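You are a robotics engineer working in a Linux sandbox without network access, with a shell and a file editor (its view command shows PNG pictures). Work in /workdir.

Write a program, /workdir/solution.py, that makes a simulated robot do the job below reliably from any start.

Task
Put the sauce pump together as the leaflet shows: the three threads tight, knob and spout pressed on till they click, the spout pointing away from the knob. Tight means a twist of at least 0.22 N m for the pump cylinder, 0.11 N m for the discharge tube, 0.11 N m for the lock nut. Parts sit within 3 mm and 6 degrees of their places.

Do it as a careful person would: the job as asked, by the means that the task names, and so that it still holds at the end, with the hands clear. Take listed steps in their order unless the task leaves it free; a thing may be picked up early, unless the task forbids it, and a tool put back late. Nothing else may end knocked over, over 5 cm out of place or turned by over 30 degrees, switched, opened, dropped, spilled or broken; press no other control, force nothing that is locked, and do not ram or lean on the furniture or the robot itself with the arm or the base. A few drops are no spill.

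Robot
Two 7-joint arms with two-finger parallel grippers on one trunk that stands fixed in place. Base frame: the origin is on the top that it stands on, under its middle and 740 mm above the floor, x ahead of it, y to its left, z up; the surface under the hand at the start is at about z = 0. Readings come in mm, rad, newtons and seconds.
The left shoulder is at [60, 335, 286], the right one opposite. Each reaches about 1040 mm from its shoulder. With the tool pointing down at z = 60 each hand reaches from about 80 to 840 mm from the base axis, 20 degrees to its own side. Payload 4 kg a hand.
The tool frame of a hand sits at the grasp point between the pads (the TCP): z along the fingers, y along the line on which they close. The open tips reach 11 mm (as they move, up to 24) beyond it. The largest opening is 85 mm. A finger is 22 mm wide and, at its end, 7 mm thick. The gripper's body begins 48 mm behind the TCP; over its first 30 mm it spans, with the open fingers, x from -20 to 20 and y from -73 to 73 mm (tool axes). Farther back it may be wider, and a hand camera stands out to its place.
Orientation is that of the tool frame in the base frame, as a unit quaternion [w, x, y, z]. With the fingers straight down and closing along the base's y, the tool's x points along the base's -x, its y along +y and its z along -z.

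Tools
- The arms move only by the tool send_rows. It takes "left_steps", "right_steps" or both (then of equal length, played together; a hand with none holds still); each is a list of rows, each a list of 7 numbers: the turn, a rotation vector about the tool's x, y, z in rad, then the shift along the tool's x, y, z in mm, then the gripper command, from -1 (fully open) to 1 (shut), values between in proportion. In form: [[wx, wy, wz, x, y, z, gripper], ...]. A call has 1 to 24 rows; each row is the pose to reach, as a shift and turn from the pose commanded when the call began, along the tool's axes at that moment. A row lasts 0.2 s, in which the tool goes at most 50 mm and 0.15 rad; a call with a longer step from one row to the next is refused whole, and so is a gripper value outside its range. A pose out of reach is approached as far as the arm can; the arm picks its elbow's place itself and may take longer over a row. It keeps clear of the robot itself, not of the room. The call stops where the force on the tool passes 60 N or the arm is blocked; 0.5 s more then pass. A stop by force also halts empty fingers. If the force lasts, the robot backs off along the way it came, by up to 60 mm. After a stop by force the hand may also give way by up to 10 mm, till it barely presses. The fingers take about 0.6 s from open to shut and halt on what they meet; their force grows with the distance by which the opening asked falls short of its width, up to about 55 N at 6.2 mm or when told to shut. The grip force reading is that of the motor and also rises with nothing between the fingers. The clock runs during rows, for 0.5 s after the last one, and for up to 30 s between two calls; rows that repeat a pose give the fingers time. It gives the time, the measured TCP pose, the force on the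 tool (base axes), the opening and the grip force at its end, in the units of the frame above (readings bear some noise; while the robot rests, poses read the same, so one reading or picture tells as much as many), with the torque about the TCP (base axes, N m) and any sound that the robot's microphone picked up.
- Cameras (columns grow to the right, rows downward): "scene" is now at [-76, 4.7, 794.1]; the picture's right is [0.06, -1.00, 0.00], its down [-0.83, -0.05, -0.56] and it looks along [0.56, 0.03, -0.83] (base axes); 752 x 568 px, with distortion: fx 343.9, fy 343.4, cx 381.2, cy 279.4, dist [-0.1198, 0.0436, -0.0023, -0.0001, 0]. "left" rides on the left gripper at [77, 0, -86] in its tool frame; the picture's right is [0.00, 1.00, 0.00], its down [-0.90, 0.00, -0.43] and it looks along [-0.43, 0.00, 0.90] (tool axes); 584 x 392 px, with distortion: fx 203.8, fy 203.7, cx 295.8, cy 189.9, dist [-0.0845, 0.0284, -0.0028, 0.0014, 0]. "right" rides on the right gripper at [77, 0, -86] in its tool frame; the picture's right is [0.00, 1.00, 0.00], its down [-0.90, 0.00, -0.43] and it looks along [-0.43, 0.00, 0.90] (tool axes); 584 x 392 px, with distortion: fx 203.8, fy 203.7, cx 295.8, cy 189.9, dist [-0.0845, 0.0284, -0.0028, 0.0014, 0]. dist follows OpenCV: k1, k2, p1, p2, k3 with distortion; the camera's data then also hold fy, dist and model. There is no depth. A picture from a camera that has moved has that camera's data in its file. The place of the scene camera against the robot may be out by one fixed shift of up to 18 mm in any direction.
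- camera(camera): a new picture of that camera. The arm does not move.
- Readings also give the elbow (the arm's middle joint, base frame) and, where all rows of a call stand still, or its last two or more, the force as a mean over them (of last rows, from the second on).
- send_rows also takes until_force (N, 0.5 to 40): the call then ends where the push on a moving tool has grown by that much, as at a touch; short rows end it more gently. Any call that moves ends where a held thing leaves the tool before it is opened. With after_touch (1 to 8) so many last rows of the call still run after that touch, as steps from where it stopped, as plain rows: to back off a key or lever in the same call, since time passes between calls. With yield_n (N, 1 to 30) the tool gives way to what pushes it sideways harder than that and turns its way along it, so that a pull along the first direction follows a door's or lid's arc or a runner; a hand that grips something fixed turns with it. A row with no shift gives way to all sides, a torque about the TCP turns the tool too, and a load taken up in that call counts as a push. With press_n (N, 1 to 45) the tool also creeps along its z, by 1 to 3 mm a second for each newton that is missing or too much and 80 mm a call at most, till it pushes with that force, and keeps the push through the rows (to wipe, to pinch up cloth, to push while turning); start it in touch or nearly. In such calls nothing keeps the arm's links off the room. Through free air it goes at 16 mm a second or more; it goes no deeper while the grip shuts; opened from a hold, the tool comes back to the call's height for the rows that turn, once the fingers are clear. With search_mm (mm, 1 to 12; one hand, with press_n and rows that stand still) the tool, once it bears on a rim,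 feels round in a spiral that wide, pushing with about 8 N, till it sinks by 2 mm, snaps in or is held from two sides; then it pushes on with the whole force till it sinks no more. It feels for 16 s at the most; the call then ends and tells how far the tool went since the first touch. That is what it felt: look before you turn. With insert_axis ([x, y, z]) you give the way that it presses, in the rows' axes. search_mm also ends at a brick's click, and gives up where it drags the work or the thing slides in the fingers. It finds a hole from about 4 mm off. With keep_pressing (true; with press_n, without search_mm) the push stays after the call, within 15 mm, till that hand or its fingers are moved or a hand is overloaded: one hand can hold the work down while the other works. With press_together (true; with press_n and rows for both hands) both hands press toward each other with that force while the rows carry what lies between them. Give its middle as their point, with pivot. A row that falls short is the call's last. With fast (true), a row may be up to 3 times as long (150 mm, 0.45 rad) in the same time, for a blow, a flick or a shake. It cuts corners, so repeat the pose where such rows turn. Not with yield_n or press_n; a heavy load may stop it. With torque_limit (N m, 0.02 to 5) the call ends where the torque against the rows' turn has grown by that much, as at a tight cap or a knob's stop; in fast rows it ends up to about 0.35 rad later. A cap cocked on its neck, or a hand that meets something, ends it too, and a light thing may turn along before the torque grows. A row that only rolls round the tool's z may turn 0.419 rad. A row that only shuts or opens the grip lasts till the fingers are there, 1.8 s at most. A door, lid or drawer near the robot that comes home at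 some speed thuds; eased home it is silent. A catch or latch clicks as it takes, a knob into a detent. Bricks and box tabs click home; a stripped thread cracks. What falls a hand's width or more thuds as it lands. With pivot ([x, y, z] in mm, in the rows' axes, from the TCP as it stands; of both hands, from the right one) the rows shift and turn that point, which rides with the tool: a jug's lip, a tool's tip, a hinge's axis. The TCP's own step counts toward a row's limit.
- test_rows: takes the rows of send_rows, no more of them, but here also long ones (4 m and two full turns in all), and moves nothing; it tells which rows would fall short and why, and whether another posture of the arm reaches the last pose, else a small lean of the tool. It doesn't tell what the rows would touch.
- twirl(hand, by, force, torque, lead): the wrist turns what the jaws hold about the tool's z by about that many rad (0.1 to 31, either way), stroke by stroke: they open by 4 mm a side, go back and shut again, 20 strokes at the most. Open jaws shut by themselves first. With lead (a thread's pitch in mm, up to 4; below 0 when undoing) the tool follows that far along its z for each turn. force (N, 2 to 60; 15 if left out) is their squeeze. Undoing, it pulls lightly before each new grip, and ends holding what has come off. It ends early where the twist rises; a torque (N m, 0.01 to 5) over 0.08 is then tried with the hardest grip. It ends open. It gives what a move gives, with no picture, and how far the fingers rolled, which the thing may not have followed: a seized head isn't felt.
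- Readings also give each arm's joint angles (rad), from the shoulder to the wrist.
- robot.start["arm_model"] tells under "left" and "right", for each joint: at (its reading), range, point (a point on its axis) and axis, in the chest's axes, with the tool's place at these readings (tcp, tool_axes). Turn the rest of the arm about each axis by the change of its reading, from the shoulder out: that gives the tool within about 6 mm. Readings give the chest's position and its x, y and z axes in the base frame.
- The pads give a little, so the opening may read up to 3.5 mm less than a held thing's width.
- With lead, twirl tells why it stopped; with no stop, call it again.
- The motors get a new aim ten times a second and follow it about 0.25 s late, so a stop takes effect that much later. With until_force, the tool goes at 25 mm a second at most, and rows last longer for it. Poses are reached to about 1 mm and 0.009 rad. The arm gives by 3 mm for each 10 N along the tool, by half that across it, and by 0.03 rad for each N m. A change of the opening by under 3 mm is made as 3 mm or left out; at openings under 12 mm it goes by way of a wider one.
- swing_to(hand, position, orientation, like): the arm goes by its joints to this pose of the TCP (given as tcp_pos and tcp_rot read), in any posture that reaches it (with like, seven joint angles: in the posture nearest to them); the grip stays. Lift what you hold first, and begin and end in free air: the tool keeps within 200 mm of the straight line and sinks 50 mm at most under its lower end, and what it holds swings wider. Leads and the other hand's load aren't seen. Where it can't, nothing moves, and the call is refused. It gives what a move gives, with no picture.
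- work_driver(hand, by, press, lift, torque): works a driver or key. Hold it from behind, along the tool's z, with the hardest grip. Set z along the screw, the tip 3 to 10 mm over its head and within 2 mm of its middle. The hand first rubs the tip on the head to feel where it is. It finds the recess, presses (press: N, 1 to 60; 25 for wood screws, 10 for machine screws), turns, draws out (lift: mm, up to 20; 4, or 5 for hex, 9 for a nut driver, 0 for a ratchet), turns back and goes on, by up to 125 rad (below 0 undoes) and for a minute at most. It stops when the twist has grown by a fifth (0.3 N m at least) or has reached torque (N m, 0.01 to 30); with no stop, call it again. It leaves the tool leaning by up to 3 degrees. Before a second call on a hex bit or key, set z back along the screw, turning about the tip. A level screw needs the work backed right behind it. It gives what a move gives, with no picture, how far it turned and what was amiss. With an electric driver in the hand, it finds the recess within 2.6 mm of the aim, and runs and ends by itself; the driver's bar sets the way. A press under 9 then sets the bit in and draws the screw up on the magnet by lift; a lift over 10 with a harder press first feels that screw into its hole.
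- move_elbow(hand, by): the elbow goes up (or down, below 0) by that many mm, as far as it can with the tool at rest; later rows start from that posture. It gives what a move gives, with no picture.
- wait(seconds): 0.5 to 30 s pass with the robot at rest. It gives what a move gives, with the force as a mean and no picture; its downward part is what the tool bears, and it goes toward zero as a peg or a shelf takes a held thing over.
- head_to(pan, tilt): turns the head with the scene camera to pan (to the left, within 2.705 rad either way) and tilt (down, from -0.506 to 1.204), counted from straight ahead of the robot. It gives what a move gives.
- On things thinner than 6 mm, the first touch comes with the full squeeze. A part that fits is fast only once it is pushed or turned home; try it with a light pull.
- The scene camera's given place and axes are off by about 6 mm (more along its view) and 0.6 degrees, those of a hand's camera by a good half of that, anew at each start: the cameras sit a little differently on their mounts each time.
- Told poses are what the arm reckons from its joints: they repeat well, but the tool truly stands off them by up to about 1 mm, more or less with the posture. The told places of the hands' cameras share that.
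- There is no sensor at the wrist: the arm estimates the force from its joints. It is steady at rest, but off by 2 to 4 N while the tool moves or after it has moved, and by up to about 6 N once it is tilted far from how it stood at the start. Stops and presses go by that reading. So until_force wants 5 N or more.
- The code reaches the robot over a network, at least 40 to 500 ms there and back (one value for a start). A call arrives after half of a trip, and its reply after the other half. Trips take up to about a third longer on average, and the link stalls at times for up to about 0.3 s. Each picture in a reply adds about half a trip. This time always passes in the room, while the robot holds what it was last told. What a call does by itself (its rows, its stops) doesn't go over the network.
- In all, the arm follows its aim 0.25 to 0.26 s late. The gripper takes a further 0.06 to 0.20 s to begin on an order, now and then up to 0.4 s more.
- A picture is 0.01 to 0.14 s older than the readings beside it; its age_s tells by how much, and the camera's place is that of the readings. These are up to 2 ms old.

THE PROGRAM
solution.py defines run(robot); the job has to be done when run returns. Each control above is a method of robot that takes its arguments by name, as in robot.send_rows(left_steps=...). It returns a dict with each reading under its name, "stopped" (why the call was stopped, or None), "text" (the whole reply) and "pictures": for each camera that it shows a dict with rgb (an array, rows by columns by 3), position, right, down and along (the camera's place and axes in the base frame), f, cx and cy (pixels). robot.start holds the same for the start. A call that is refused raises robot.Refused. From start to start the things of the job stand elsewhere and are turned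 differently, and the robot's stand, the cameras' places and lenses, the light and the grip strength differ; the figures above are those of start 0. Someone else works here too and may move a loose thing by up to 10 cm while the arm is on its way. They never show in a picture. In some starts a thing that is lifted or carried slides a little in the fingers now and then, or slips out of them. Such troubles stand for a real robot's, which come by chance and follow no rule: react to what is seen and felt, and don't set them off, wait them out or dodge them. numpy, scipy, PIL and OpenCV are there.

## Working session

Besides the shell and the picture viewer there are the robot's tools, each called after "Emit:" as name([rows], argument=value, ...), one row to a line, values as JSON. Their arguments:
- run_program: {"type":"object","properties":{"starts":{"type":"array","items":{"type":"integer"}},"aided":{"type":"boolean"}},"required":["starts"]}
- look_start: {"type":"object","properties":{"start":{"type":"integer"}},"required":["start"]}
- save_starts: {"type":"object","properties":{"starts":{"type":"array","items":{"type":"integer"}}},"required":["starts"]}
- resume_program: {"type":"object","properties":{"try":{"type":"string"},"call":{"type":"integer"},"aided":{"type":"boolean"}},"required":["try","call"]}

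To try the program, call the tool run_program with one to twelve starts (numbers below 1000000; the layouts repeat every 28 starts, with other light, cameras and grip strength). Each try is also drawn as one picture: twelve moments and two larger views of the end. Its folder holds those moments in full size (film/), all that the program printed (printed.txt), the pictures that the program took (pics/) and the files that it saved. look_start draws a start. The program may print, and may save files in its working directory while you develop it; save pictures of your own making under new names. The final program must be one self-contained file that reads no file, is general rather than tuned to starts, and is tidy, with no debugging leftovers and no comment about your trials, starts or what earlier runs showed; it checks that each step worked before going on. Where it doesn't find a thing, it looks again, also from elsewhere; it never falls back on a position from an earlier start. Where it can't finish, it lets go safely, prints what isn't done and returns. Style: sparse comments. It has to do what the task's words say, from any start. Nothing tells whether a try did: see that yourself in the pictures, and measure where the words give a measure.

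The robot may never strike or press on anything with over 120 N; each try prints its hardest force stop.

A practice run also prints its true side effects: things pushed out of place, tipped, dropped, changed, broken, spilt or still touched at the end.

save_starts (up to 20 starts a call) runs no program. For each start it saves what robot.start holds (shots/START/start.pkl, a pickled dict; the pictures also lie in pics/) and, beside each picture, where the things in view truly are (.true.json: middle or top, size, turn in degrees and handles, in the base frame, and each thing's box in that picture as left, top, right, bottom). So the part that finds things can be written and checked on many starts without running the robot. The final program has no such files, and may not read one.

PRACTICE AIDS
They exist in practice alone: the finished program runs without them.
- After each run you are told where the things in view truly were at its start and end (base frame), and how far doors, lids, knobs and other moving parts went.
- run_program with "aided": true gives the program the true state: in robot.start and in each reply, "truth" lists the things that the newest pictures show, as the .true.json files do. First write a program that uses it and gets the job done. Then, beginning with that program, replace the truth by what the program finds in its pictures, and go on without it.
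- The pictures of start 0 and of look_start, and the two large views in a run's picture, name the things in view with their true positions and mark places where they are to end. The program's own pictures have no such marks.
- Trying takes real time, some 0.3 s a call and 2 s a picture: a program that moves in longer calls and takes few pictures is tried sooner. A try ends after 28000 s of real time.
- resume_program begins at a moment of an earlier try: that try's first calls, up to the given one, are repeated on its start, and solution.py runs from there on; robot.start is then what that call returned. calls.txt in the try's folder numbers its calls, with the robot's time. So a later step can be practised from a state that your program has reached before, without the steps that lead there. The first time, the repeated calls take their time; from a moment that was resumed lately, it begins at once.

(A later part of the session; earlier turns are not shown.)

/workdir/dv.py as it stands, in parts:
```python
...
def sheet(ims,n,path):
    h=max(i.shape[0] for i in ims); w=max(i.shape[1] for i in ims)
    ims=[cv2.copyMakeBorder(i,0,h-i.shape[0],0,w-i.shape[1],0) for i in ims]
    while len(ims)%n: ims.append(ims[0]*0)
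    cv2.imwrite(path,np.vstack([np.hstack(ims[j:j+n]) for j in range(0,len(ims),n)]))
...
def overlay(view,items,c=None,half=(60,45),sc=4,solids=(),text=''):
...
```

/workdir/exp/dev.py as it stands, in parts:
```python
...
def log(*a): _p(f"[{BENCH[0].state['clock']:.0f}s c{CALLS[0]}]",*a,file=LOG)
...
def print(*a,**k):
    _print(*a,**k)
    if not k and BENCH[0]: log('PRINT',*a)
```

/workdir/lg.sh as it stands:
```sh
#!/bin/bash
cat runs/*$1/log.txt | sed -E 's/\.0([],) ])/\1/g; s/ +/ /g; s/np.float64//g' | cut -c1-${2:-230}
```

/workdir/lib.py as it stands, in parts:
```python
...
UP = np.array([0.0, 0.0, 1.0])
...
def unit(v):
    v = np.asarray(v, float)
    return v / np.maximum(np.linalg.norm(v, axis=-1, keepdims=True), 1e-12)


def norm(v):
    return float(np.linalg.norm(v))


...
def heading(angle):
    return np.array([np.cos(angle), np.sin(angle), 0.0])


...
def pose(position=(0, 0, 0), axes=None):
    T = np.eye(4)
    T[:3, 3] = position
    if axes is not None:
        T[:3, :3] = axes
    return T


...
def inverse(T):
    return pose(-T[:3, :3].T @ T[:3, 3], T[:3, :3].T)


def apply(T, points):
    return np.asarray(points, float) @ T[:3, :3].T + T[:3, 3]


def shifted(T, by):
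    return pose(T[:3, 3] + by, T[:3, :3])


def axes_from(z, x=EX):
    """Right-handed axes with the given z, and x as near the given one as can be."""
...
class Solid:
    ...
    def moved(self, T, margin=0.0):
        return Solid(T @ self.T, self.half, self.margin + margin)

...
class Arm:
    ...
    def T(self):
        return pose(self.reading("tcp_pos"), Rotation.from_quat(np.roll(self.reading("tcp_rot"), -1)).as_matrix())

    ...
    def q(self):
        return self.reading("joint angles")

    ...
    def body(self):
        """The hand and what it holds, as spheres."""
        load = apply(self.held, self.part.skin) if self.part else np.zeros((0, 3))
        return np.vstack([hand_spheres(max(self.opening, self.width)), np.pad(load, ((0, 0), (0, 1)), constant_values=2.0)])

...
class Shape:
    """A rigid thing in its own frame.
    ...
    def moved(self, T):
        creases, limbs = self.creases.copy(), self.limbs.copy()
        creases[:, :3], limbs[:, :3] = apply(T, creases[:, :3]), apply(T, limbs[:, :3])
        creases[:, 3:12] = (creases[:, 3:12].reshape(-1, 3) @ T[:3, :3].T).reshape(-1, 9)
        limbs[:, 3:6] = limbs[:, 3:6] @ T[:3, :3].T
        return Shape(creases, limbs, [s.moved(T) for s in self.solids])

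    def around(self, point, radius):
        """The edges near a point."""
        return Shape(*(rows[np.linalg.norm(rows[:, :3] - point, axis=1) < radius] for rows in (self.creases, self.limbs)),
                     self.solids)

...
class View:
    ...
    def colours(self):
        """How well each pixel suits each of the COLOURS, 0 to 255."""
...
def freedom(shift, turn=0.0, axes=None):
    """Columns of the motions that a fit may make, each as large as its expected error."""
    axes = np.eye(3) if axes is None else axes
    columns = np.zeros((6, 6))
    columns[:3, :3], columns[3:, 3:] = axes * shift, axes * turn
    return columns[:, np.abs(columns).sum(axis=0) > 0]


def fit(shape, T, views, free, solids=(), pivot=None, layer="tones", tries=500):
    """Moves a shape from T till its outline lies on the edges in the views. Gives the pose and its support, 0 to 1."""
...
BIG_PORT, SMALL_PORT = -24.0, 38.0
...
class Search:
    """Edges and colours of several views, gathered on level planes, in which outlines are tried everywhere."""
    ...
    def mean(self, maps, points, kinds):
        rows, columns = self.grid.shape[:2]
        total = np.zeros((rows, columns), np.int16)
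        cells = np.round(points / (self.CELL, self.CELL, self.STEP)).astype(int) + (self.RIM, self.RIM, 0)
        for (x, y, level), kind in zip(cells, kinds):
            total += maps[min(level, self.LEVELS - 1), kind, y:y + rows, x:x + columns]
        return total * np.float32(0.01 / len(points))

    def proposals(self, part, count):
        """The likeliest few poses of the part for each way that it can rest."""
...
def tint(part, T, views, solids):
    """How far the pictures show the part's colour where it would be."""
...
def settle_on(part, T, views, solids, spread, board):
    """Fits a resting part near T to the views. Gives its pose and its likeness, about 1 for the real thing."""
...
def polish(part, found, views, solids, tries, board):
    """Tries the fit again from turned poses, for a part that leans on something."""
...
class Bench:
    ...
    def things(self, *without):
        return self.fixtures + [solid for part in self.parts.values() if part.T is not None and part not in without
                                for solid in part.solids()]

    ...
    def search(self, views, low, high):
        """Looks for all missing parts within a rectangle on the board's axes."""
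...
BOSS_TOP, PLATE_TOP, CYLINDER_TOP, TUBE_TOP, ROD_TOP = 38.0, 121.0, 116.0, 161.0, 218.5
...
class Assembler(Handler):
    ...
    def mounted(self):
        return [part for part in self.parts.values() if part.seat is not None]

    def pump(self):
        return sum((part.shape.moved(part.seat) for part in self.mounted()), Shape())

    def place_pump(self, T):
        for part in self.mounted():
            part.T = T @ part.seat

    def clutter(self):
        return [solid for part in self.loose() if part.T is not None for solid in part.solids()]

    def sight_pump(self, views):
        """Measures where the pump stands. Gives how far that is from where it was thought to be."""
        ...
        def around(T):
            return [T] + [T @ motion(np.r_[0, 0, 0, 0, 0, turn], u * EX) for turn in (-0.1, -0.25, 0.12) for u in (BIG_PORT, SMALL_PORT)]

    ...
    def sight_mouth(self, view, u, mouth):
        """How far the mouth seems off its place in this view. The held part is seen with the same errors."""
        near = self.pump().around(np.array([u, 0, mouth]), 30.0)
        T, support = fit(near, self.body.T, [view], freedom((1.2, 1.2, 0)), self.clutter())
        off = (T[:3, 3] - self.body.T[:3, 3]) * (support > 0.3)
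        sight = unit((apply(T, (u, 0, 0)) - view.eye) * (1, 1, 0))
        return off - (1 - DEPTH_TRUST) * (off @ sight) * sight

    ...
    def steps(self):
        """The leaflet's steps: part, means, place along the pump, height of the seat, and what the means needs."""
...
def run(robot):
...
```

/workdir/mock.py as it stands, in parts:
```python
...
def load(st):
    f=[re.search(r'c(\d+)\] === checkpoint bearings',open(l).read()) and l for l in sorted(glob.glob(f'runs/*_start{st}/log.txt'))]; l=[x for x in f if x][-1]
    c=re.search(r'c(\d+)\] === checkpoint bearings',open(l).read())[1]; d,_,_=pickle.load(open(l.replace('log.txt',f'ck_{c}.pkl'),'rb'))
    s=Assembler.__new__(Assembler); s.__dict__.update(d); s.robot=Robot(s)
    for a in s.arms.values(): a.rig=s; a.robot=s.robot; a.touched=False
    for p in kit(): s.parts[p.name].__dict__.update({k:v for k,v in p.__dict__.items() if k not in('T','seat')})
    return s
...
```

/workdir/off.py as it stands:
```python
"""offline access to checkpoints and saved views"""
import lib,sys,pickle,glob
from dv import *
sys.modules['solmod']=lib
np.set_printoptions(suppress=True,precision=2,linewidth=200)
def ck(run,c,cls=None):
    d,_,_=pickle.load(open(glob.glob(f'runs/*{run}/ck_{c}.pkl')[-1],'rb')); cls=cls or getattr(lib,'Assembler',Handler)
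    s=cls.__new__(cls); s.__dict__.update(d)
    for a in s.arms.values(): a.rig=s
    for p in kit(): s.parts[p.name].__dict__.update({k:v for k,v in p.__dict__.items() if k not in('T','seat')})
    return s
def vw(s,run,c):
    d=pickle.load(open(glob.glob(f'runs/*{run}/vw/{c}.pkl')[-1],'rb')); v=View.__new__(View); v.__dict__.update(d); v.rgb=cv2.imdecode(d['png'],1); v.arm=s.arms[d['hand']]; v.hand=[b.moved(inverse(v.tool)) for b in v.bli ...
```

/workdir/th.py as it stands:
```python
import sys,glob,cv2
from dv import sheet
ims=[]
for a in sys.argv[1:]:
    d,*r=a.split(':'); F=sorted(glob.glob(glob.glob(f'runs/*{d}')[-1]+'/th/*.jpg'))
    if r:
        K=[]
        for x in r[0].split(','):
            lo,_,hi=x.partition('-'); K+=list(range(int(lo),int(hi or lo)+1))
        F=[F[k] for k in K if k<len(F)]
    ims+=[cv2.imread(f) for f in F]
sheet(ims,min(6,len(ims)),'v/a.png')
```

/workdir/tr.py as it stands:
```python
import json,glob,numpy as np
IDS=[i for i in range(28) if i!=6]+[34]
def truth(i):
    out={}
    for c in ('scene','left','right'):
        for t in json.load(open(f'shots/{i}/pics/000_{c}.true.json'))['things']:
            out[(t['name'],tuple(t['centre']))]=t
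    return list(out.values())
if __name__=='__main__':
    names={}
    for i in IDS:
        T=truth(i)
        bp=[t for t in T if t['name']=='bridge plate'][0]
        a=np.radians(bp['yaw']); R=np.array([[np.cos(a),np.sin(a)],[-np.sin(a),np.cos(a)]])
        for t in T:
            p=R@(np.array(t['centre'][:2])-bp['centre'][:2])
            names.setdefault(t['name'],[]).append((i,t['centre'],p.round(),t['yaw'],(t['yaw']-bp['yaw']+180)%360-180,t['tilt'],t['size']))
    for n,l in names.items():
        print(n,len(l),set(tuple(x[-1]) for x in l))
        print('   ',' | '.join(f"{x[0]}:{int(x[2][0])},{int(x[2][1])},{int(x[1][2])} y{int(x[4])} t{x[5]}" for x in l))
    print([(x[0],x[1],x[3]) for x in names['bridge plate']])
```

```bash
cd /workdir && export OMP_NUM_THREADS=1 OPENBLAS_NUM_THREADS=1 && cat src/e_shapes.py && cat > ev.py <<'E'
"""cases from the logs of a run: hovers and inspections with their views and the truth"""
from off import *
import os,re,ast
STEPS=None
def cases(run):
    L=open(glob.glob(f'runs/*{run}/log.txt')[-1]).read().splitlines(); V=sorted(int(f[:-4]) for f in os.listdir(glob.glob(f'runs/*{run}/vw')[-1]))
    last=None; out=[]; body=None; pend=[]
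    for i,l in enumerate(L):
        m=re.match(r'\[\d+s c(\d+)\] (.*)',l)
        if not m: continue
        c,t=int(m[1]),m[2]
        if t.startswith("[('"):
            tr=ast.literal_eval(t); b=[x for x in tr if x[0]=='ump body']
            for p in pend:
                if p['kind']=='inspect' and b: p['body']=b[0]
            if b: body=b[0]
            pend=[]
        if t.startswith('=== checkpoint'): last=c
        if t.startswith('mouth off'):
            err=next((re.search(r'probe (.*) sunk.*ERR (\S+) (\S+)',x) for x in L[i:i+4] if 'ERR' in x),None)
            if err: out.append(dict(kind='hover',ck=last,views=[v for v in V if v<=c][-2:],part=err[1],err=(float(err[2]),float(err[3])),body=body,run=run))
        if t.startswith('inspect'):
            out.append(dict(kind='inspect',ck=last,views=[v for v in V if v<=c][-2:],part=re.match('inspect (.*) like',t)[1],body=body,run=run)); pend.append(out[-1])
    return out
def state(case):
    s=ck(case['run'],case['ck']); V=[vw(s,case['run'],c) for c in case['views']]; p=s.parts[case['part']]; p.T=None
    st=[x for x in s.steps() if x[0]==p.name][0]
    return s,V,p,st
def true_at(s,case,u):
    b=case['body']; return apply(s.board,b[1])*(1,1,0)+heading(np.radians(b[2]))*u
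E
cat > t_e1.py <<'E'
from ev import *
from multiprocessing import Pool
def one(run):
    R=[]; seen=set()
    for c in cases(run):
        if c['kind']!='hover' or c['part'] in seen or c['body'] is None: continue
        seen.add(c['part']); s,V,p,st=state(c)
        if s.parts['plunger'].seat is None: continue
        u=BIG_PORT if st[2]<=0 else SMALL_PORT; mouth=ROD_TOP if u<0 else TUBE_TOP
        s.sight_pump(V); a=apply(s.body.T,(u,0,0))*(1,1,0)-true_at(s,c,u)
        off=s.sight_mouth(V if 'new' in sys.argv else V[-1],u,mouth); lev=axes_from(UP,np.cross(V[-1].tool[:3,1],UP))
        R.append((run[-2:],p.name,(lev.T@a)[:2],(lev.T@(a+off))[:2],c['err']))
    return R
R=sum(Pool(2).map(one,[f'048_start{k}' for k in range(12,24)]),[])
pickle.dump(R,open('e1_%s.pkl'%sys.argv[1],'wb'))
O=pickle.load(open('e1_old.pkl','rb'))
for k in sorted({r[0] for r in R}): print(k,' | '.join('%s %.1f,%.1f>%.1f,%.1f E%.1f,%.1f'%(r[1].split()[-1][:3],*r[2],*r[3],*(np.array(o[4])+r[3]-o[3])) for r,o in zip(R,O) if r[0]==k))
E=np.array([np.array(o[4])+r[3]-o[3] for r,o in zip(R,O)]); n=np.linalg.norm(E,axis=1)
print('pump rms',np.sqrt((np.array([r[2] for r in R])**2).mean(0)),'mouth rms',np.sqrt((np.array([r[3] for r in R])**2).mean(0)),'ERR mean',E.mean(0),'sd',E.std(0),'>2:',(n>2).sum(),'>2.8',(n>2.8).sum(),len(n))
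E
time python3 t_e1.py old
```

```text
class Shape:
    """A rigid thing in its own frame.

    creases: point, tangent, the normals of the two faces, 1 if convex, weight.
    limbs: points on an axis (centre, axis, radius, slope) whose outline depends on the view.
    """

    def __init__(self, creases=(), limbs=(), solids=()):
        self.creases, self.limbs = np.reshape(creases, (-1, 14)), np.reshape(limbs, (-1, 8))
        self.solids = list(solids)

    def __add__(self, other):
        return Shape(np.vstack([self.creases, other.creases]), np.vstack([self.limbs, other.limbs]),
                     self.solids + other.solids)

    def moved(self, T):
        creases, limbs = self.creases.copy(), self.limbs.copy()
        creases[:, :3], limbs[:, :3] = apply(T, creases[:, :3]), apply(T, limbs[:, :3])
        creases[:, 3:12] = (creases[:, 3:12].reshape(-1, 3) @ T[:3, :3].T).reshape(-1, 9)
        limbs[:, 3:6] = limbs[:, 3:6] @ T[:3, :3].T
        return Shape(creases, limbs, [s.moved(T) for s in self.solids])

    def around(self, point, radius):
        """The edges near a point."""
        return Shape(*(rows[np.linalg.norm(rows[:, :3] - point, axis=1) < radius] for rows in (self.creases, self.limbs)),
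                     self.solids)

    def edges(self, eye):
        """Points, tangents and weights of the edges seen from the eye."""
        c = self.creases
        sight = unit(eye - c[:, :3])
        facing = np.stack([(sight * c[:, 6:9]).sum(1), (sight * c[:, 9:12]).sum(1)])
        seen = np.where(c[:, 12] > 0, facing.max(0) > 0.12, facing.min(0) > 0.2)
        weight = c[:, 13] * np.where(facing.min(0) > 0.1, 0.5, 1.0)
        centre, axis, radius, slope = self.limbs[:, :3], self.limbs[:, 3:6], self.limbs[:, 6], self.limbs[:, 7]
        ahead = ((eye - centre) * axis).sum(1)
        across = eye - centre - ahead[:, None] * axis
        cosine = (radius + slope * ahead) / (np.linalg.norm(across, axis=1) + 1e-9)
        keep = np.abs(cosine) < 0.93
        points, tangents, weights = [c[seen, :3]], [c[seen, 3:6]], [weight[seen]]
        for side in (-1, 1):
            out = unit(across) * cosine[:, None] + side * np.cross(axis, unit(across)) * np.sqrt(
                np.clip(1 - cosine**2, 0, 1))[:, None]
            points.append((centre + out * radius[:, None])[keep])
            tangents.append(unit(axis + out * slope[:, None])[keep])
            weights.append(np.linalg.norm(np.cross(unit(eye - centre), axis), axis=1)[keep])
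        points, tangents, weights = np.vstack(points), np.vstack(tangents), np.concatenate(weights)
        free = np.ones(len(points), bool)
        for solid in self.solids:
            free &= ~solid.hides(points, eye, -0.5)
        return points[free], tangents[free], weights[free]


def lathe(*profile, spacing=2.5):
    """A turned part from its outline (radius, height): bottom bore, up the outside, top bore."""
    p = np.array(profile, float)
    ways = unit(np.diff(p, axis=0))
    creases, limbs, solids = [], [], []
    for k, (r, z) in enumerate(p):
        before, after = ways[max(k - 1, 0)], ways[min(k, len(ways) - 1)]
        plain = before @ after > 0.99
        convex = plain or before[0] * after[1] - before[1] * after[0] > 0
        for a in np.linspace(0, 2 * np.pi, max(16, int(2 * np.pi * r / spacing)), endpoint=False) if r else ():
            out = heading(a)
            creases.append([*(r * out + z * UP), *np.cross(UP, out), *(before[1] * out - before[0] * UP),
                            *(after[1] * out - after[0] * UP), convex, 2.0 if plain else 1.0 if convex else 0.6])
    for (r0, z0), (r1, z1) in zip(p, p[1:]):
        if z1 > z0:
            count = int(np.hypot(z1 - z0, r1 - r0) / spacing)
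            for s in (np.arange(count) + 0.5) / max(count, 1):
                limbs.append([0, 0, z0 + s * (z1 - z0), *UP, r0 + s * (r1 - r0), (r1 - r0) / (z1 - z0)])
            cuts = np.linspace((r0, z0), (r1, z1), 2 + int(abs(r1 - r0) / 3))
            solids += [Solid(pose((0, 0, (a[1] + b[1]) / 2)), (min(a[0], b[0]), (b[1] - a[1]) / 2))
                       for a, b in zip(cuts, cuts[1:])]
    return Shape(creases, limbs, solids)


def block(centre, half, spacing=4.0):
    """A box with its upper and upright edges."""
    half, basis, creases = np.array(half, float), np.eye(3), []
    for k in range(3):
        i, j = (k + 1) % 3, (k + 2) % 3
        for si, sj in ((1, 1), (1, -1), (-1, 1), (-1, -1)):
            n1, n2 = si * basis[i], sj * basis[j]
            count = int(2 * half[k] / spacing)
            for s in (np.arange(count) + 0.5) / max(count, 1) * 2 - 1:
                creases.append([*(centre + half * (n1 + n2 + s * basis[k])), *basis[k], *n1, *n2, 1,
                                0.4 if min(n1[2], n2[2]) < 0 else 1.0])
    return Shape(creases, (), [Solid(pose(centre), half)])


def hole(centre, radius, facing=1):
    ring = lathe((radius + 1, 0), (radius, 0)) if facing > 0 else lathe((radius, 0), (radius + 1, 0))
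    return Shape(ring.creases[np.abs(np.hypot(*ring.creases[:, :2].T) - radius) < 0.1]).moved(pose(centre))


def lines(*ends, spacing=2.5):
    """Straight edges that show from the side of +x."""
    return Shape([[*point, *unit(np.subtract(b, a)), *EX, *EX, 1, 2.0] for a, b in ends
                  for point in np.linspace(a, b, 3 + int(norm(np.subtract(b, a)) / spacing))])


def ball(radius):
    k = np.arange(18)
    z = (k + 0.5) / 18
    axes = np.column_stack([np.sqrt(1 - z**2) * np.cos(2.4 * k), np.sqrt(1 - z**2) * np.sin(2.4 * k), z])
    return Shape((), [[0, 0, radius, *a, radius, 0] for a in axes], [Solid(pose(UP * radius), (0.7 * radius,) * 2)])


def pipe(corners, radius, spacing=2.5):
    corners, limbs, solids = np.array(corners, float), [], []
    for a, b in zip(corners, corners[1:]):
        count = max(1, int(norm(b - a) / spacing))
        limbs += [[*(a + (b - a) * (k + 0.5) / count), *unit(b - a), radius, 0] for k in range(count)]
        solids.append(Solid(pose((a + b) / 2, axes_from(b - a)), (radius, norm(b - a) / 2)))
    end = hole((0, 0, 0), radius).moved(pose(corners[-1], axes_from(corners[-1] - corners[-2])))
    end.creases[:, 9:12], end.creases[:, 13] = unit(end.creases[:, :3] - corners[-1]), 1.0
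    return Shape((), limbs, solids) + end
12 pla 1.5,-0.7>1.9,-0.2 E0.8,0.0 | nut 2.1,-0.1>1.9,0.2 E0.0,0.0 | bus 1.9,1.1>1.5,0.9 E2.5,-1.9 | col 1.3,0.4>1.0,-1.0 E1.3,0.6 | col 1.2,0.5>1.1,-0.5 E0.0,0.0 | spr -0.6,-1.2>-1.3,-1.7 E-0.7,-1.9 | was -0.9,-1.6>-0.5,-2.1 E-0.6,-2.2 | kno -1.0,-0.7>-0.8,0.1 E3.0,-0.9 | spo 0.7,-0.6>0.8,-0.8 E1.9,-0.6
13 pla -0.0,-0.8>0.2,-0.8 E0.7,-0.5 | nut -0.5,-1.0>-0.8,-1.2 E-1.0,-2.0 | bus 0.9,-0.5>0.7,-0.9 E-0.3,-0.9 | col 1.1,-0.9>0.9,-0.9 E0.6,-1.3 | col 1.1,-1.5>1.2,-1.5 E0.0,-1.4 | spr -0.2,-0.4>-0.4,-0.4 E-1.4,-1.7 | was -0.1,-0.5>-0.3,-0.0 E0.4,-0.9 | kno 0.1,-0.6>0.1,-0.6 E-0.9,-0.4
14 pla -2.2,-0.2>-2.1,0.4 E-1.3,-0.2 | nut -0.8,1.8>-0.7,1.1 E0.0,0.0 | bus -0.6,2.0>-1.1,1.3 E-0.8,0.6 | col -1.7,0.7>-1.9,0.8 E0.0,0.0 | col -1.0,1.2>-1.3,1.0 E-0.8,0.6 | spr 0.2,1.3>-0.3,1.2 E0.9,1.1 | was 0.5,1.7>-0.1,0.9 E-1.0,-0.1 | kno -0.1,1.6>-0.8,1.5 E-1.1,0.9
15 pla -1.6,-1.0>-1.9,-1.0 E-0.1,-0.2 | nut -2.2,-0.6>-2.0,-0.6 E-2.5,-2.0 | bus 0.1,0.6>0.4,1.5 E0.0,0.0 | col -1.0,-1.5>-0.9,-1.2 E0.0,0.0 | col -0.7,-1.9>-1.0,-1.7 E-0.5,-0.8 | spr -0.8,-1.6>-1.1,-1.1 E-1.4,-0.3 | was -0.8,-1.4>-1.6,-1.0 E-0.5,-0.8 | kno -1.1,-1.4>-1.3,-1.2 E0.0,0.0
16 pla -0.1,-1.1>-0.4,-1.2 E-0.7,-0.4
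17 pla -1.9,0.6>-2.0,1.0 E-0.7,0.8 | nut -1.5,0.5>-1.6,0.4 E0.0,0.0 | bus 0.3,-0.2>-0.6,-0.2 E0.3,0.9 | col -0.8,0.0>-1.1,0.0 E-1.3,-0.6 | col -0.4,-0.2>-0.8,-0.2 E0.0,0.0 | spr -0.7,0.2>-1.0,-0.2 E-0.3,-0.9
18 pla -0.2,-0.9>-0.3,-0.7 E0.7,-0.6 | nut -0.8,-1.1>-1.2,-1.4 E-1.0,-1.0 | bus 1.0,-1.3>0.6,-1.3 E0.7,-0.7 | col 0.3,-1.4>-0.4,-1.1 E-0.7,-0.7 | col 0.2,-1.7>-0.3,-0.9 E-0.7,-0.7 | spr 0.1,-1.6>-0.2,-1.5 E0.7,-0.7
19 pla -1.0,-0.5>-1.1,-0.4 E0.1,-0.3 | nut -0.8,-1.2>-0.8,-1.4 E0.7,-0.7 | bus -0.4,-0.9>-1.2,-1.2 E-0.3,-0.9 | col -1.3,-0.7>-1.6,-0.5 E-0.4,0.9 | col -0.6,-1.0>-0.3,-0.8 E0.8,-0.7 | spr -0.7,-0.1>-1.0,0.1 E0.6,-1.3 | was -1.3,0.3>-1.5,0.3 E-0.7,-0.8 | kno -0.5,0.3>-0.5,0.5 E0.0,0.0 | spo -1.5,3.7>-1.5,3.0 E-1.8,3.3
20 pla 0.6,0.6>0.8,0.5 E0.8,-0.4
21 pla 0.6,-1.6>0.6,-1.5 E0.1,-2.4 | nut 0.8,-1.3>0.6,-1.6 E0.0,-2.8 | bus 0.6,-2.4>1.0,-2.2 E-0.7,-3.5 | col 0.8,-2.5>1.7,-1.4 E0.0,-1.4 | col 0.8,-2.6>0.9,-3.0 E-0.7,-3.5 | spr 1.3,-1.6>1.3,-1.6 E0.6,-1.3 | was -1.7,-1.8>-2.2,-1.6 E-2.0,-1.0 | kno -1.6,-0.9>-1.4,-1.2 E-3.5,-0.8 | spo 0.9,-1.0>1.4,-0.8 E-0.8,-0.7
22 pla 0.4,0.3>0.3,0.5 E-1.4,0.5 | nut -0.5,0.2>-0.4,0.7 E-0.7,-0.7 | bus -0.3,1.0>-0.3,0.7 E0.0,0.0 | col 0.2,0.8>0.4,0.8 E0.0,0.0 | col -0.1,0.7>0.1,0.2 E0.0,0.0 | spr 0.6,0.2>0.6,0.1 E0.0,0.0 | was 0.3,0.7>0.1,1.0 E-0.4,0.9 | kno 0.1,0.5>0.3,0.1 E-0.7,-0.7 | spo -0.9,-0.5>-0.6,-0.3 E-1.2,0.0
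23 pla -1.2,-0.3>-1.3,-0.3 E0.1,-0.6 | nut -1.0,-1.1>-1.1,-1.2 E0.0,-1.4 | bus 0.2,1.2>-0.2,0.2 E2.2,-0.6 | col 0.6,0.3>0.3,-0.7 E-0.9,-0.4 | col 0.4,0.3>0.3,-0.5 E-0.8,0.7 | spr 0.4,-0.1>-0.1,-0.9 E-0.9,0.3 | was 0.9,-0.2>0.1,-0.7 E-0.9,0.3 | kno 0.3,-0.7>-0.4,-1.3 E-1.6,-1.5 | spo 8.3,2.4>8.3,1.6 E-0.9,2.4
pump rms [1.32 1.19] mouth rms [1.38 1.1 ] ERR mean [-0.25 -0.49] sd [1.   1.06] >2: 17 >2.8 7 83
real	0m31.008s
user	0m55.126s
sys	0m0.367s
```

```bash
cd /workdir && export OMP_NUM_THREADS=1 OPENBLAS_NUM_THREADS=1 && cat > t_e2.py <<'E'
from ev import *
from multiprocessing import Pool
def local(s,views,u,mouth,T,radius,free,tries=500):
    near=s.pump().around(np.array([u,0,mouth]),radius)
    F,sup=fit(near,T,views,freedom((free,free,0)),s.clutter(),tries=tries); return F,sup
def last(s,v,u,mouth,T,free=1.2,trust=0.5):
    F,sup=local(s,[v],u,mouth,T,30.,free); off=(F[:3,3]-T[:3,3])*(sup>0.3); sight=unit((apply(T,(u,0,0))-v.eye)*(1,1,0))
    return shifted(T,off-(1-trust)*(off@sight)*sight)
def noplate(s,V,T,free=1.5):
    pl=s.parts['bridge plate']
    if pl.seat is None: return T
    sh=sum((p.shape.moved(p.seat) for p in s.mounted() if p is not pl),Shape(solids=pl.shape.moved(pl.seat).solids))
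    return fit(sh,T,V,freedom((free,free,0),(0,0,0.02)),s.clutter())[0]
def one(run):
    R=[]; seen=set()
    for c in cases(run):
        if c['kind']!='hover' or c['part'] in seen or c['body'] is None: continue
        seen.add(c['part']); s,V,p,st=state(c)
        if s.parts['plunger'].seat is None: continue
        u=BIG_PORT if st[2]<=0 else SMALL_PORT; mouth=ROD_TOP if u<0 else TUBE_TOP
        s.sight_pump(V); T=s.body.T; lev=axes_from(UP,np.cross(V[-1].tool[:3,1],UP)); N=noplate(s,V,T)
        est={'old':last(s,V[-1],u,mouth,T),'pump':T,'noplate':N,'noplate+last':last(s,V[-1],u,mouth,N),'np+last2':last(s,V[-1],u,mouth,N,2.0)}
        for r in (20.,30.,50.):
            for f in (1.2,2.5):
                F=est[f'np+two{r:.0f}/{f}']=local(s,V,u,mouth,N,r,f)[0]
        est['np+two+last']=last(s,V[-1],u,mouth,est['np+two30/2.5'],1.0)
        R.append((run[-2:],p.name,{k:np.array(c['err'])+(lev.T@(apply(F,(u,0,0))-apply(est['old'],(u,0,0))))[:2] for k,F in est.items()}))
    return R
R=sum(Pool(2).map(one,[f'048_start{k}' for k in range(12,24)]),[]); pickle.dump(R,open('e2.pkl','wb'))
for k in R[0][2]:
    E=np.array([r[2][k] for r in R]); n=np.linalg.norm(E,axis=1); print(f'{k:16}',E.mean(0),E.std(0),(n>1.5).sum(),(n>2).sum(),(n>2.8).sum())
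E
time python3 t_e2.py
```

```text
old              [-0.25 -0.49] [1.   1.06] 18 17 7
pump             [-0.11 -0.42] [1.01 1.22] 24 14 8
noplate          [-0.11 -0.34] [1.03 0.98] 23 12 7
noplate+last     [-0.27 -0.41] [1.02 0.97] 19 15 7
np+last2         [-0.27 -0.44] [1.03 0.98] 20 16 6
np+two20/1.2     [-0.24 -0.33] [1.08 0.91] 26 14 4
np+two20/2.5     [-0.26 -0.35] [1.09 0.93] 27 18 4
np+two30/1.2     [-0.2  -0.36] [1.05 0.89] 26 14 4
np+two30/2.5     [-0.23 -0.36] [1.08 0.89] 26 17 4
np+two50/1.2     [-0.28 -0.45] [1.02 0.92] 26 16 4
np+two50/2.5     [-0.29 -0.46] [1.02 0.93] 26 17 4
np+two+last      [-0.31 -0.37] [1.09 0.93] 22 16 6
real	0m37.314s
user	1m5.615s
sys	0m0.279s
```

```bash
cd /workdir && python3 - <<'E'
import pickle,numpy as np
np.set_printoptions(suppress=True,precision=1)
for r in pickle.load(open('e2.pkl','rb')):
    if max(np.linalg.norm(r[2][k]) for k in('old','np+two30/1.2'))>1.9: print(r[0],r[1],r[2]['old'],r[2]['noplate'],r[2]['np+two30/1.2'],r[2]['np+two+last'])
E
./lg.sh 048_start12 170 | sed -n '/checkpoint lock nut/,/checkpoint first/p' | grep -v "probe"; ./lg.sh 048_start12 170 | sed -n '/checkpoint lock nut/,/checkpoint guide/p' | grep "probe" | cut -c14-
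```

```text
12 guide bush [ 2.5 -1.9] [ 2.6 -1.4] [ 2.4 -1.5] [ 2.4 -1.8]
12 spring [-0.7 -1.9] [-0.4 -1.5] [-0.9 -1.6] [-1.4 -1.9]
12 washer [-0.6 -2.2] [-0.9 -1.5] [-0.4 -1.7] [-2.2 -1. ]
12 knob [ 3.  -0.9] [ 2.7 -1.4] [ 3.  -1.3] [ 3.1 -0.9]
12 spout [ 1.9 -0.6] [ 2.3 -0.6] [ 2.3 -0.3] [ 2.2 -0.6]
13 lock nut [-1. -2.] [-0.5 -0.7] [-0.  -0.9] [ 0.1 -1. ]
13 spring [-1.4 -1.7] [-1.3 -1.6] [-1.3 -1.6] [-1.4 -1.6]
15 lock nut [-2.5 -2. ] [-2.9 -1.8] [-2.  -0.8] [-2.2 -0.5]
19 lock nut [ 0.7 -0.7] [ 0.6 -0.5] [2.1 0.9] [1.6 0.8]
19 spout [-1.8  3.3] [-1.4  3.9] [-1.2  2.6] [-1.4  2.6]
21 bridge plate [ 0.1 -2.4] [ 0.2 -2.5] [ 0.  -2.3] [ 0.  -2.3]
21 lock nut [ 0.  -2.8] [-0.6 -0.8] [-0.1 -0.7] [-0.  -0.6]
21 guide bush [-0.7 -3.5] [-1.7 -1.2] [-1.3 -1. ] [-0.9 -3.2]
21 first collar [ 0.  -1.4] [-1.  -1.2] [-0.6 -1.8] [ 0.2 -1.2]
21 second collar [-0.7 -3.5] [-0.7 -1.1] [-0.3 -1.9] [-0.4 -3.3]
21 washer [-2. -1.] [-1.1 -0.8] [-2.1 -0.8] [-2.4 -1. ]
21 knob [-3.5 -0.8] [-3.3 -0.5] [-3.2 -0.8] [-3.2 -0.8]
23 guide bush [ 2.2 -0.6] [ 3.1 -0.3] [ 2.3 -0.9] [ 1.9 -1.3]
23 washer [-0.9  0.3] [-0.6  0.4] [-2.   0.2] [-2.   0.2]
23 knob [-1.6 -1.5] [-1.2 -1.3] [-1.6 -1.7] [-2.  -1.6]
23 spout [-0.9  2.4] [-0.8  3.3] [-0.6  1.9] [-0.6  1.9]
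[1137s c749] === checkpoint lock nut
[1137s c749] plan guide bush 1.8s right final w 28 pitch 25 tool tilt 30 -> 25 from [-168.4 63.8 20.8] t 8.2
[1149s c754] examine guide bush 0.6s True [-168.7 62.1 20.3] t 8.2 like 1.20 th [99, 100]
[1158s c760] taken guide bush width 28.1/28 now 28.1 grip 20.4
[1165s c764] pump 0.3s sup 0.60 moved 1.6 [ 0.3 -5.5] -3.2 [101, 102]
[1165s c764] held guide bush 0.60 d [0.46 0.16 0.22] [ 0. -0.3 0. ] end [-4.14 0.14 32.23] th 103
[1165s c764] mouth off (tool) [ 0.34 -0.2 0.16] [104]
[1206s c806] pump 0.3s sup 0.63 moved 0.8 [-0.5 -5.4] -3.6 [105, 106]
[1206s c806] held guide bush 0.55 d [0.13 0.12 0.06] [ 0. -0.5 0. ] end [-4.67 0.25 33.55] th 107
[1206s c806] mouth off (tool) [ 0.21 -0.1 0.1 ] [108]
[1250s c846] pump 1.3s sup 0.47 moved 0.7 [-1.2 -5.3] -3.5 [109, 110]
[1250s c846] inspect guide bush like 0.91 d [-0.5 -0.8 5.7] rot [-0.3 -0.4 0. ] [111, 112]
[1250s c847] [('plunger', [-26.6, -5, 133.7], 123, 0, [50, 218]), ('ge plate', [-1.2, -4.9, 118.7], 132, 0, [116, 121]), ('ide bush', [-26.6, -5, 127.7], -18, 5, [119, 13
[1250s c847] === checkpoint guide bush
[1250s c847] plan first collar 1.2s right final w 22.6 pitch 0 tool tilt 0 -> 0 from [-258.5 -54.9 22.1] t 0.1
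[1261s c852] examine first collar 0.1s True [-259.1 -55.7 22. ] t 0 like 1.08 th [113, 114]
[1269s c858] taken first collar width 22.8/22.6 now 22.8 grip 20.1
[1277s c862] pump 0.3s sup 0.61 moved 0.9 [-0.5 -6. ] -3.4 [115, 116]
[1277s c862] held first collar 0.40 d [-0.05 -0.15 0.03] [-0.1 -0.1 -0. ] end [ 0.01 -0.18 25.65] th 117
[1277s c862] mouth off (tool) [ 0.3 -1.38 -0.01] [118]
[1299s c877] pump 1.5s sup 0.46 moved 0.5 [-0.8 -5.5] -3.5 [119, 120]
[1299s c877] inspect first collar like 0.68 d [-0.8 -1. 7.2] rot [ 0.1 0. -0. ] [121, 122]
[1299s c878] [('g collar', [-259.1, -120.5, 21.7], 135, 0, [17, 27]), ('g collar', [-25.9, -4.3, 139.7], 153, 5, [134, 147]), ('ump body', [-1.9, -5.6, 24.7], 132, 0, [12
[1299s c878] === checkpoint first collar
probe guide bush sunk -1.4/88.5 end [-24.3 -1. 219.9] F [-2. 0. 0.] ERR 2.5 -1.9 tilt 8 z [217, 237] tgtilt 0
probe guide bush sunk -0.1/88.5 end [-23.4 -0.5 218.6] F [-1. 0. -1.] ERR 3.8 -1.3 tilt 8 z [216, 237] tgtilt 0
probe guide bush sunk 0.0/88.5 end [-25.8 -0.4 218.5] F [-2. -0. -1.] ERR 1.6 -1.6 tilt 8 z [217, 237] tgtilt 0
probe guide bush sunk 0.1/88.5 end [-23.8 0.3 218.4] F [-1. -0. -1.] ERR 3.2 -0 tilt 7 z [216, 236] tgtilt 0
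probe guide bush sunk 0.0/88.5 end [-24.5 -1.5 218.5] F [-1. -0. 0.] ERR 2.5 -1.9 tilt 8 z [217, 237] tgtilt 0
probe guide bush sunk 0.1/88.5 end [-24.3 -0.6 218.4] F [-2. 1. -0.] ERR 1.9 -0.6 tilt 7 z [216, 236] tgtilt 0
probe guide bush sunk -0.1/88.5 end [-23.3 -1.1 218.6] F [-2. -0. -0.] ERR 3.8 -1.3 tilt 8 z [216, 237] tgtilt 0
probe guide bush sunk 12.2/88.5 end [-25.4 0.2 206.2] F [-2. -1. -1.] ERR 0 0 tilt 5 z [206, 224] tgtilt 0
probe guide bush sunk 1.6/2.5 end [-23.6 -1. 119.5] F [-2. 0. 1.] ERR 0 0 tilt 4 z [119, 137] tgtilt 1
```

```bash
cd /workdir && python3 - <<'E'
from tr import *
for n in ('guide bush','lock nut','pump knob','return spring'):
    print(n,[(i,t['tilt']) for i in IDS for t in truth(i) if t['name']==n and t['tilt']>1])
print([t for t in truth(12) if t['name']=='guide bush'])
E
python3 th.py 048_start12:99-112; for s in 12 13 14 15 16 17 18 19 20 21 22 23; do ./lg.sh 048_start$s | grep "examine" | grep True | awk -v s=$s '{for(i=1;i<=NF;i++) if($i=="t" && $(i+1)>0.1 && $(i+1)<30) print s,$0}' | cut -c1-100; done
```

```text
guide bush [(4, 62), (16, 90), (18, 56), (19, 90), (20, 55), (27, 180)]
lock nut [(14, 41), (16, 90), (20, 90), (25, 45)]
pump knob [(8, 180), (10, 180)]
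return spring [(1, 90), (5, 90), (10, 90), (14, 90), (34, 64)]
[{'name': 'guide bush', 'centre': [559.0, -244.0, 20.0], 'size': [28.0, 27.0, 15.0], 'yaw': -34.0, 'tilt': 0, 'foot_top_z': [12.0, 27.0], 'box': [301, 181, 317, 196]}]
12 [689s c430] examine plunger 0.2s True [-205.5 -153.4 101. ] t 0.3 like 1.46 th [64, 65]
12 [1149s c754] examine guide bush 0.6s True [-168.7 62.1 20.3] t 8.2 like 1.20 th [99, 100]
```

View /workdir/v/a.png

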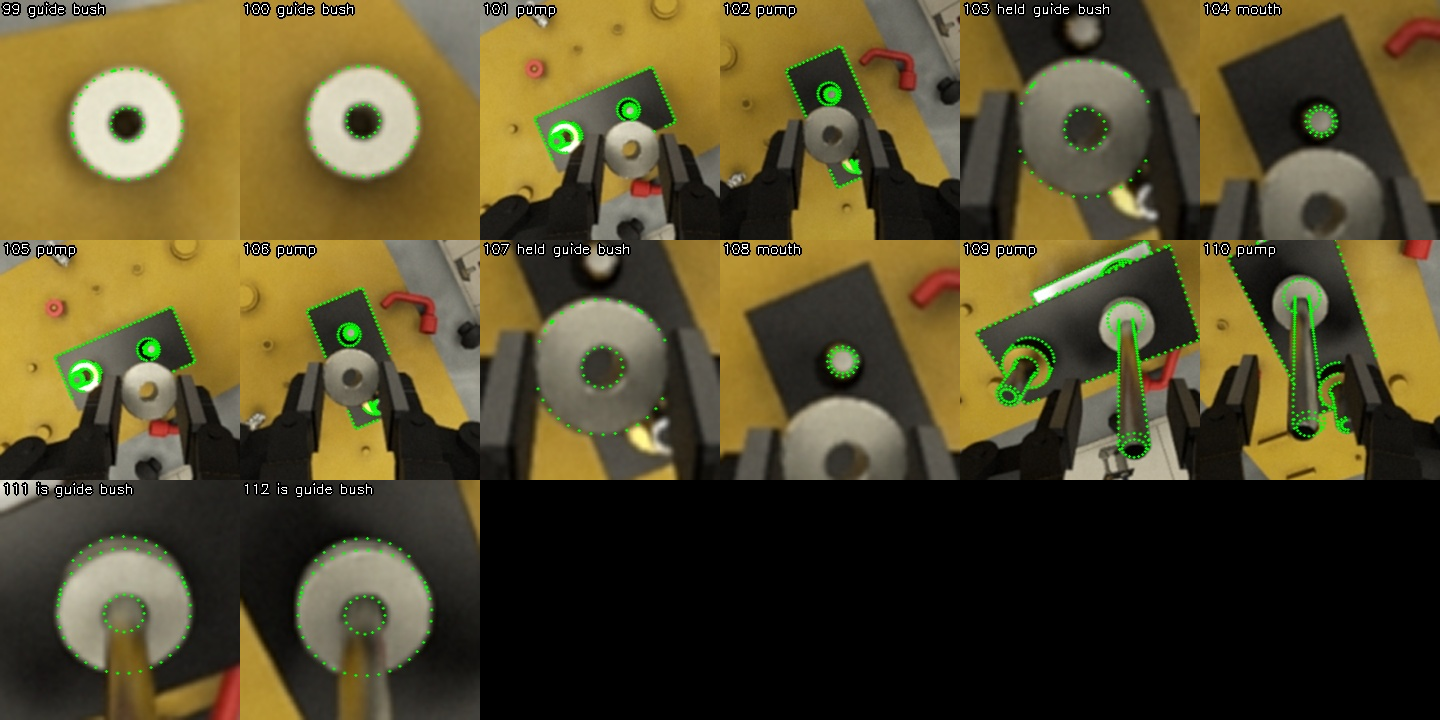

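```bash
cd /workdir && export OMP_NUM_THREADS=1 OPENBLAS_NUM_THREADS=1 && ./lg.sh 048_start12 400 | grep -B1 "checkpoint lock nut" | head -1; cat > t_e3.py <<'E'
from ev import *
from multiprocessing import Pool
def judge(s,part,seat,V):
    others=s.things(part); out=[]
    for rise in (0.,4.,9.):
        T,sup=fit(part.shape,shifted(s.body.T@seat,rise*UP),V,freedom((0.6,0.6,1.5),(0.02,0.02,0.02 if part.round else 0.06)),others,layer=part.layer,tries=150)
        out.append((sup/part.usual-0.01*rise,tint(part,T,V,others),(inverse(s.body.T@seat)@T)[2,3]))
    return max(out)
def one(run):
    R=[]
    for c in cases(run):
        if c['kind']!='inspect': continue
        s,V,p,st=state(c); s.sight_pump(V); seat=pose((st[2],0,st[3]))
        R.append((p.name,1,judge(s,p,seat,V),run[-2:])); p.seat=seat; s.place_pump(s.body.T)
        names=[x[0] for x in s.steps()]; k=names.index(p.name)+1
        if k<len(names):
            st=s.steps()[k]; q=s.parts[st[0]]; q.T=None; R.append((q.name,0,judge(s,q,pose((st[2],0,st[3])),V),run[-2:]))
    return R
R=sum(Pool(2).map(one,[f'048_start{k}' for k in range(12,24)]),[])
for n in dict.fromkeys(r[0] for r in R):
    for k in (1,0): print(f'{n[-8:]:8}',k,' '.join('%.0f/%.0f'%(100*r[2][0],100*r[2][1]) for r in R if r[0]==n and r[1]==k))
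E
python3 t_e3.py
```

```text
[1137s c749] [('plunger', [-25.9, -2.8, 133.7], 122, 0, [50, 218]), ('ge plate', [-1.2, -4.9, 118.7], 132, 0, [116, 121]), ('lock nut', [36.3, -7, 126.7], -60, 0, [121, 133]), ('ump body', [-1.9, -5.6, 24.7], 132, 0, [12, 38])]
ite ball 1 106/94 84/80 84/79 93/81 93/94 61/5 71/86 81/80 100/82 86/94 89/85 107/93 98/94
ite ball 0 
lue ball 1 62/86 66/95 55/82 64/93 68/88 97/94 63/93 80/80 72/94 69/94 67/93 80/94
lue ball 0 77/0 63/0 73/0 81/0 78/0 85/0 98/0 71/0 75/0 63/0 74/0 74/0 71/0
seal     1 104/77 118/83 120/89 114/92 110/93 119/89 114/89 110/89 101/89 97/88 111/88 112/91
seal     0 40/0 39/0 41/0 43/0 39/0 31/0 43/0 47/0 35/0 31/0 38/0 35/0
cylinder 1 106/76 95/95 104/86 104/77 95/64 104/84 93/92 108/91 108/89 99/97 111/81 97/96
cylinder 0 30/32 26/45 28/58 38/47 36/40 38/43 38/53 41/42 35/52 28/39 30/38 38/53
rge tube 1 131/69 136/86 134/74 132/82 130/74 123/87 120/86 138/77 139/82 122/89 152/76 133/77
rge tube 0 35/36 20/13 27/35 44/40 24/34 24/19 27/19 28/28 31/22 25/39 43/24 24/25
plunger  1 126/0 134/0 134/0 144/0 147/0 122/0 120/0 140/0 147/0 113/0 151/0 136/0
plunger  0 20/0 15/0 32/0 13/0 20/0 30/0 25/0 30/0 17/0 14/0 43/0 16/0
ge plate 1 104/88 114/87 114/94 106/88 105/92 108/91 105/90 116/90 115/93 95/92 121/89 102/90
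ge plate 0 16/14 14/19 24/14 23/16 36/17 34/24 22/22 32/19 30/22 21/23 24/15 23/20
lock nut 1 66/94 90/97 87/95 91/97 91/97 89/88 90/93 62/97 101/97 87/93
lock nut 0 17/6 36/0 20/4 20/9 31/0 20/4 26/0 13/7 18/0 20/8 30/4 19/7
ide bush 1 91/97 107/90 99/96 99/96 99/96 98/93 92/96 75/96 111/93 85/94
ide bush 0 13/0 19/0 17/0 19/0 21/0 15/0 14/0 14/0 25/0 15/0
t collar 1 68/96 94/96 90/96 84/97 91/89 78/97 81/89 56/96 86/97 84/96
t collar 0 32/0 51/0 45/0 47/0 43/0 47/0 43/0 29/0 47/0 38/0
d collar 1 54/89 71/97 69/97 70/97 67/96 72/97 61/97 46/91 75/97 65/97
d collar 0 77/89 45/96 46/96 43/84 48/96 44/91 49/89 40/84 57/90 42/96
spring   1 61/97 66/97 52/96 55/97 46/97 54/98 66/97 43/88 69/97 60/95
spring   0 19/23 17/32 15/24 17/24 15/33 14/29 8/17 8/15 17/41 11/22
washer   1 99/97 102/84 93/97 106/97 90/97 94/91 110/89 95/84
washer   0 46/0 43/0 35/0 35/0 40/0 40/0 36/0 37/0 37/0 35/0
knob     1 91/98 97/98 96/98 101/98 99/98 94/98 76/98 106/98 109/98 102/98 100/98
knob     0 29/22 27/11 19/3 20/22 12/0 15/13 23/7 14/3
spout    1 97/97 104/97 84/98 90/98 95/96
spout    0 31/0 35/0 41/0 34/0 32/0 34/0 27/0 36/0 32/0 28/0 29/0
```

```bash
cd /workdir && export OMP_NUM_THREADS=1 OPENBLAS_NUM_THREADS=1 && cat > t_v.py <<'E'
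from off import *
import os
run='048_start19'; s=ck(run,683); p=s.parts['guide bush']; K=sorted(int(f[:-4]) for f in os.listdir(f'runs/{run}/vw'))
c=apply(s.board,(-303.6,38.8,13.7)); ims=[]
for lo,hi in ((0,34),(683,710),(710,734)):
    V=[vw(s,run,k) for k in K if lo<k<=hi]; known=s.things()
    M=Search(V,s.board,known,(-620,-330),(560,330)); P=M.proposals(p,4)
    for T in P:
        F,l=settle_on(p,T,V,known,3.5,s.board); d=norm(apply(F,p.middle)-c)
        if d<30 or l>0.4: print(lo,apply(inverse(s.board)@T,p.middle).round(),'t%.0f'%np.degrees(np.arccos(T[2,2])),'%.2f'%l,'d %.0f'%d,'tint %.2f'%tint(p,F,V,known),'pol %.2f'%polish(p,(F,l),V,known,8,s.board)[1])
    print(len(P))
    for v in sorted(V,key=lambda v:norm(v.eye-c))[:4]:
        ims.append(overlay(v,[],c,(30,30),3)); w=copy.copy(v); w.rgb=np.dstack([v.colours[...,2]]*3); ims.append(overlay(w,[],c,(30,30),3))
sheet(ims,8,'v/a.png')
E
python3 t_v.py
```

```text
0 [-140. -180.   19.] t0 0.49 d 273 tint 0.89 pol 0.67
0 [-144. -174.   24.] t45 0.66 d 269 tint 0.95 pol 0.67
0 [-150.  -20.   24.] t45 0.41 d 164 tint 0.71 pol 0.41
0 [-142. -176.   27.] t135 0.47 d 269 tint 0.92 pol 0.48
0 [-140. -180.   19.] t180 0.42 d 277 tint 0.85 pol 0.53
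20
683 [-308.   38.    7.] t0 0.27 d 8 tint 0.39 pol 0.44
683 [-308.   40.   12.] t45 0.30 d 5 tint 0.43 pol 0.67
683 [-304.   40.   15.] t135 0.25 d 3 tint 0.37 pol 0.38
683 [-308.   40.    8.] t180 0.27 d 8 tint 0.45 pol 0.70
20
710 [-310.   40.   12.] t45 0.30 d 5 tint 0.48 pol 0.47
710 [-306.   40.   15.] t135 0.34 d 3 tint 0.43 pol 0.44
710 [-310.   42.    8.] t180 0.25 d 9 tint 0.44 pol 0.31
20
```

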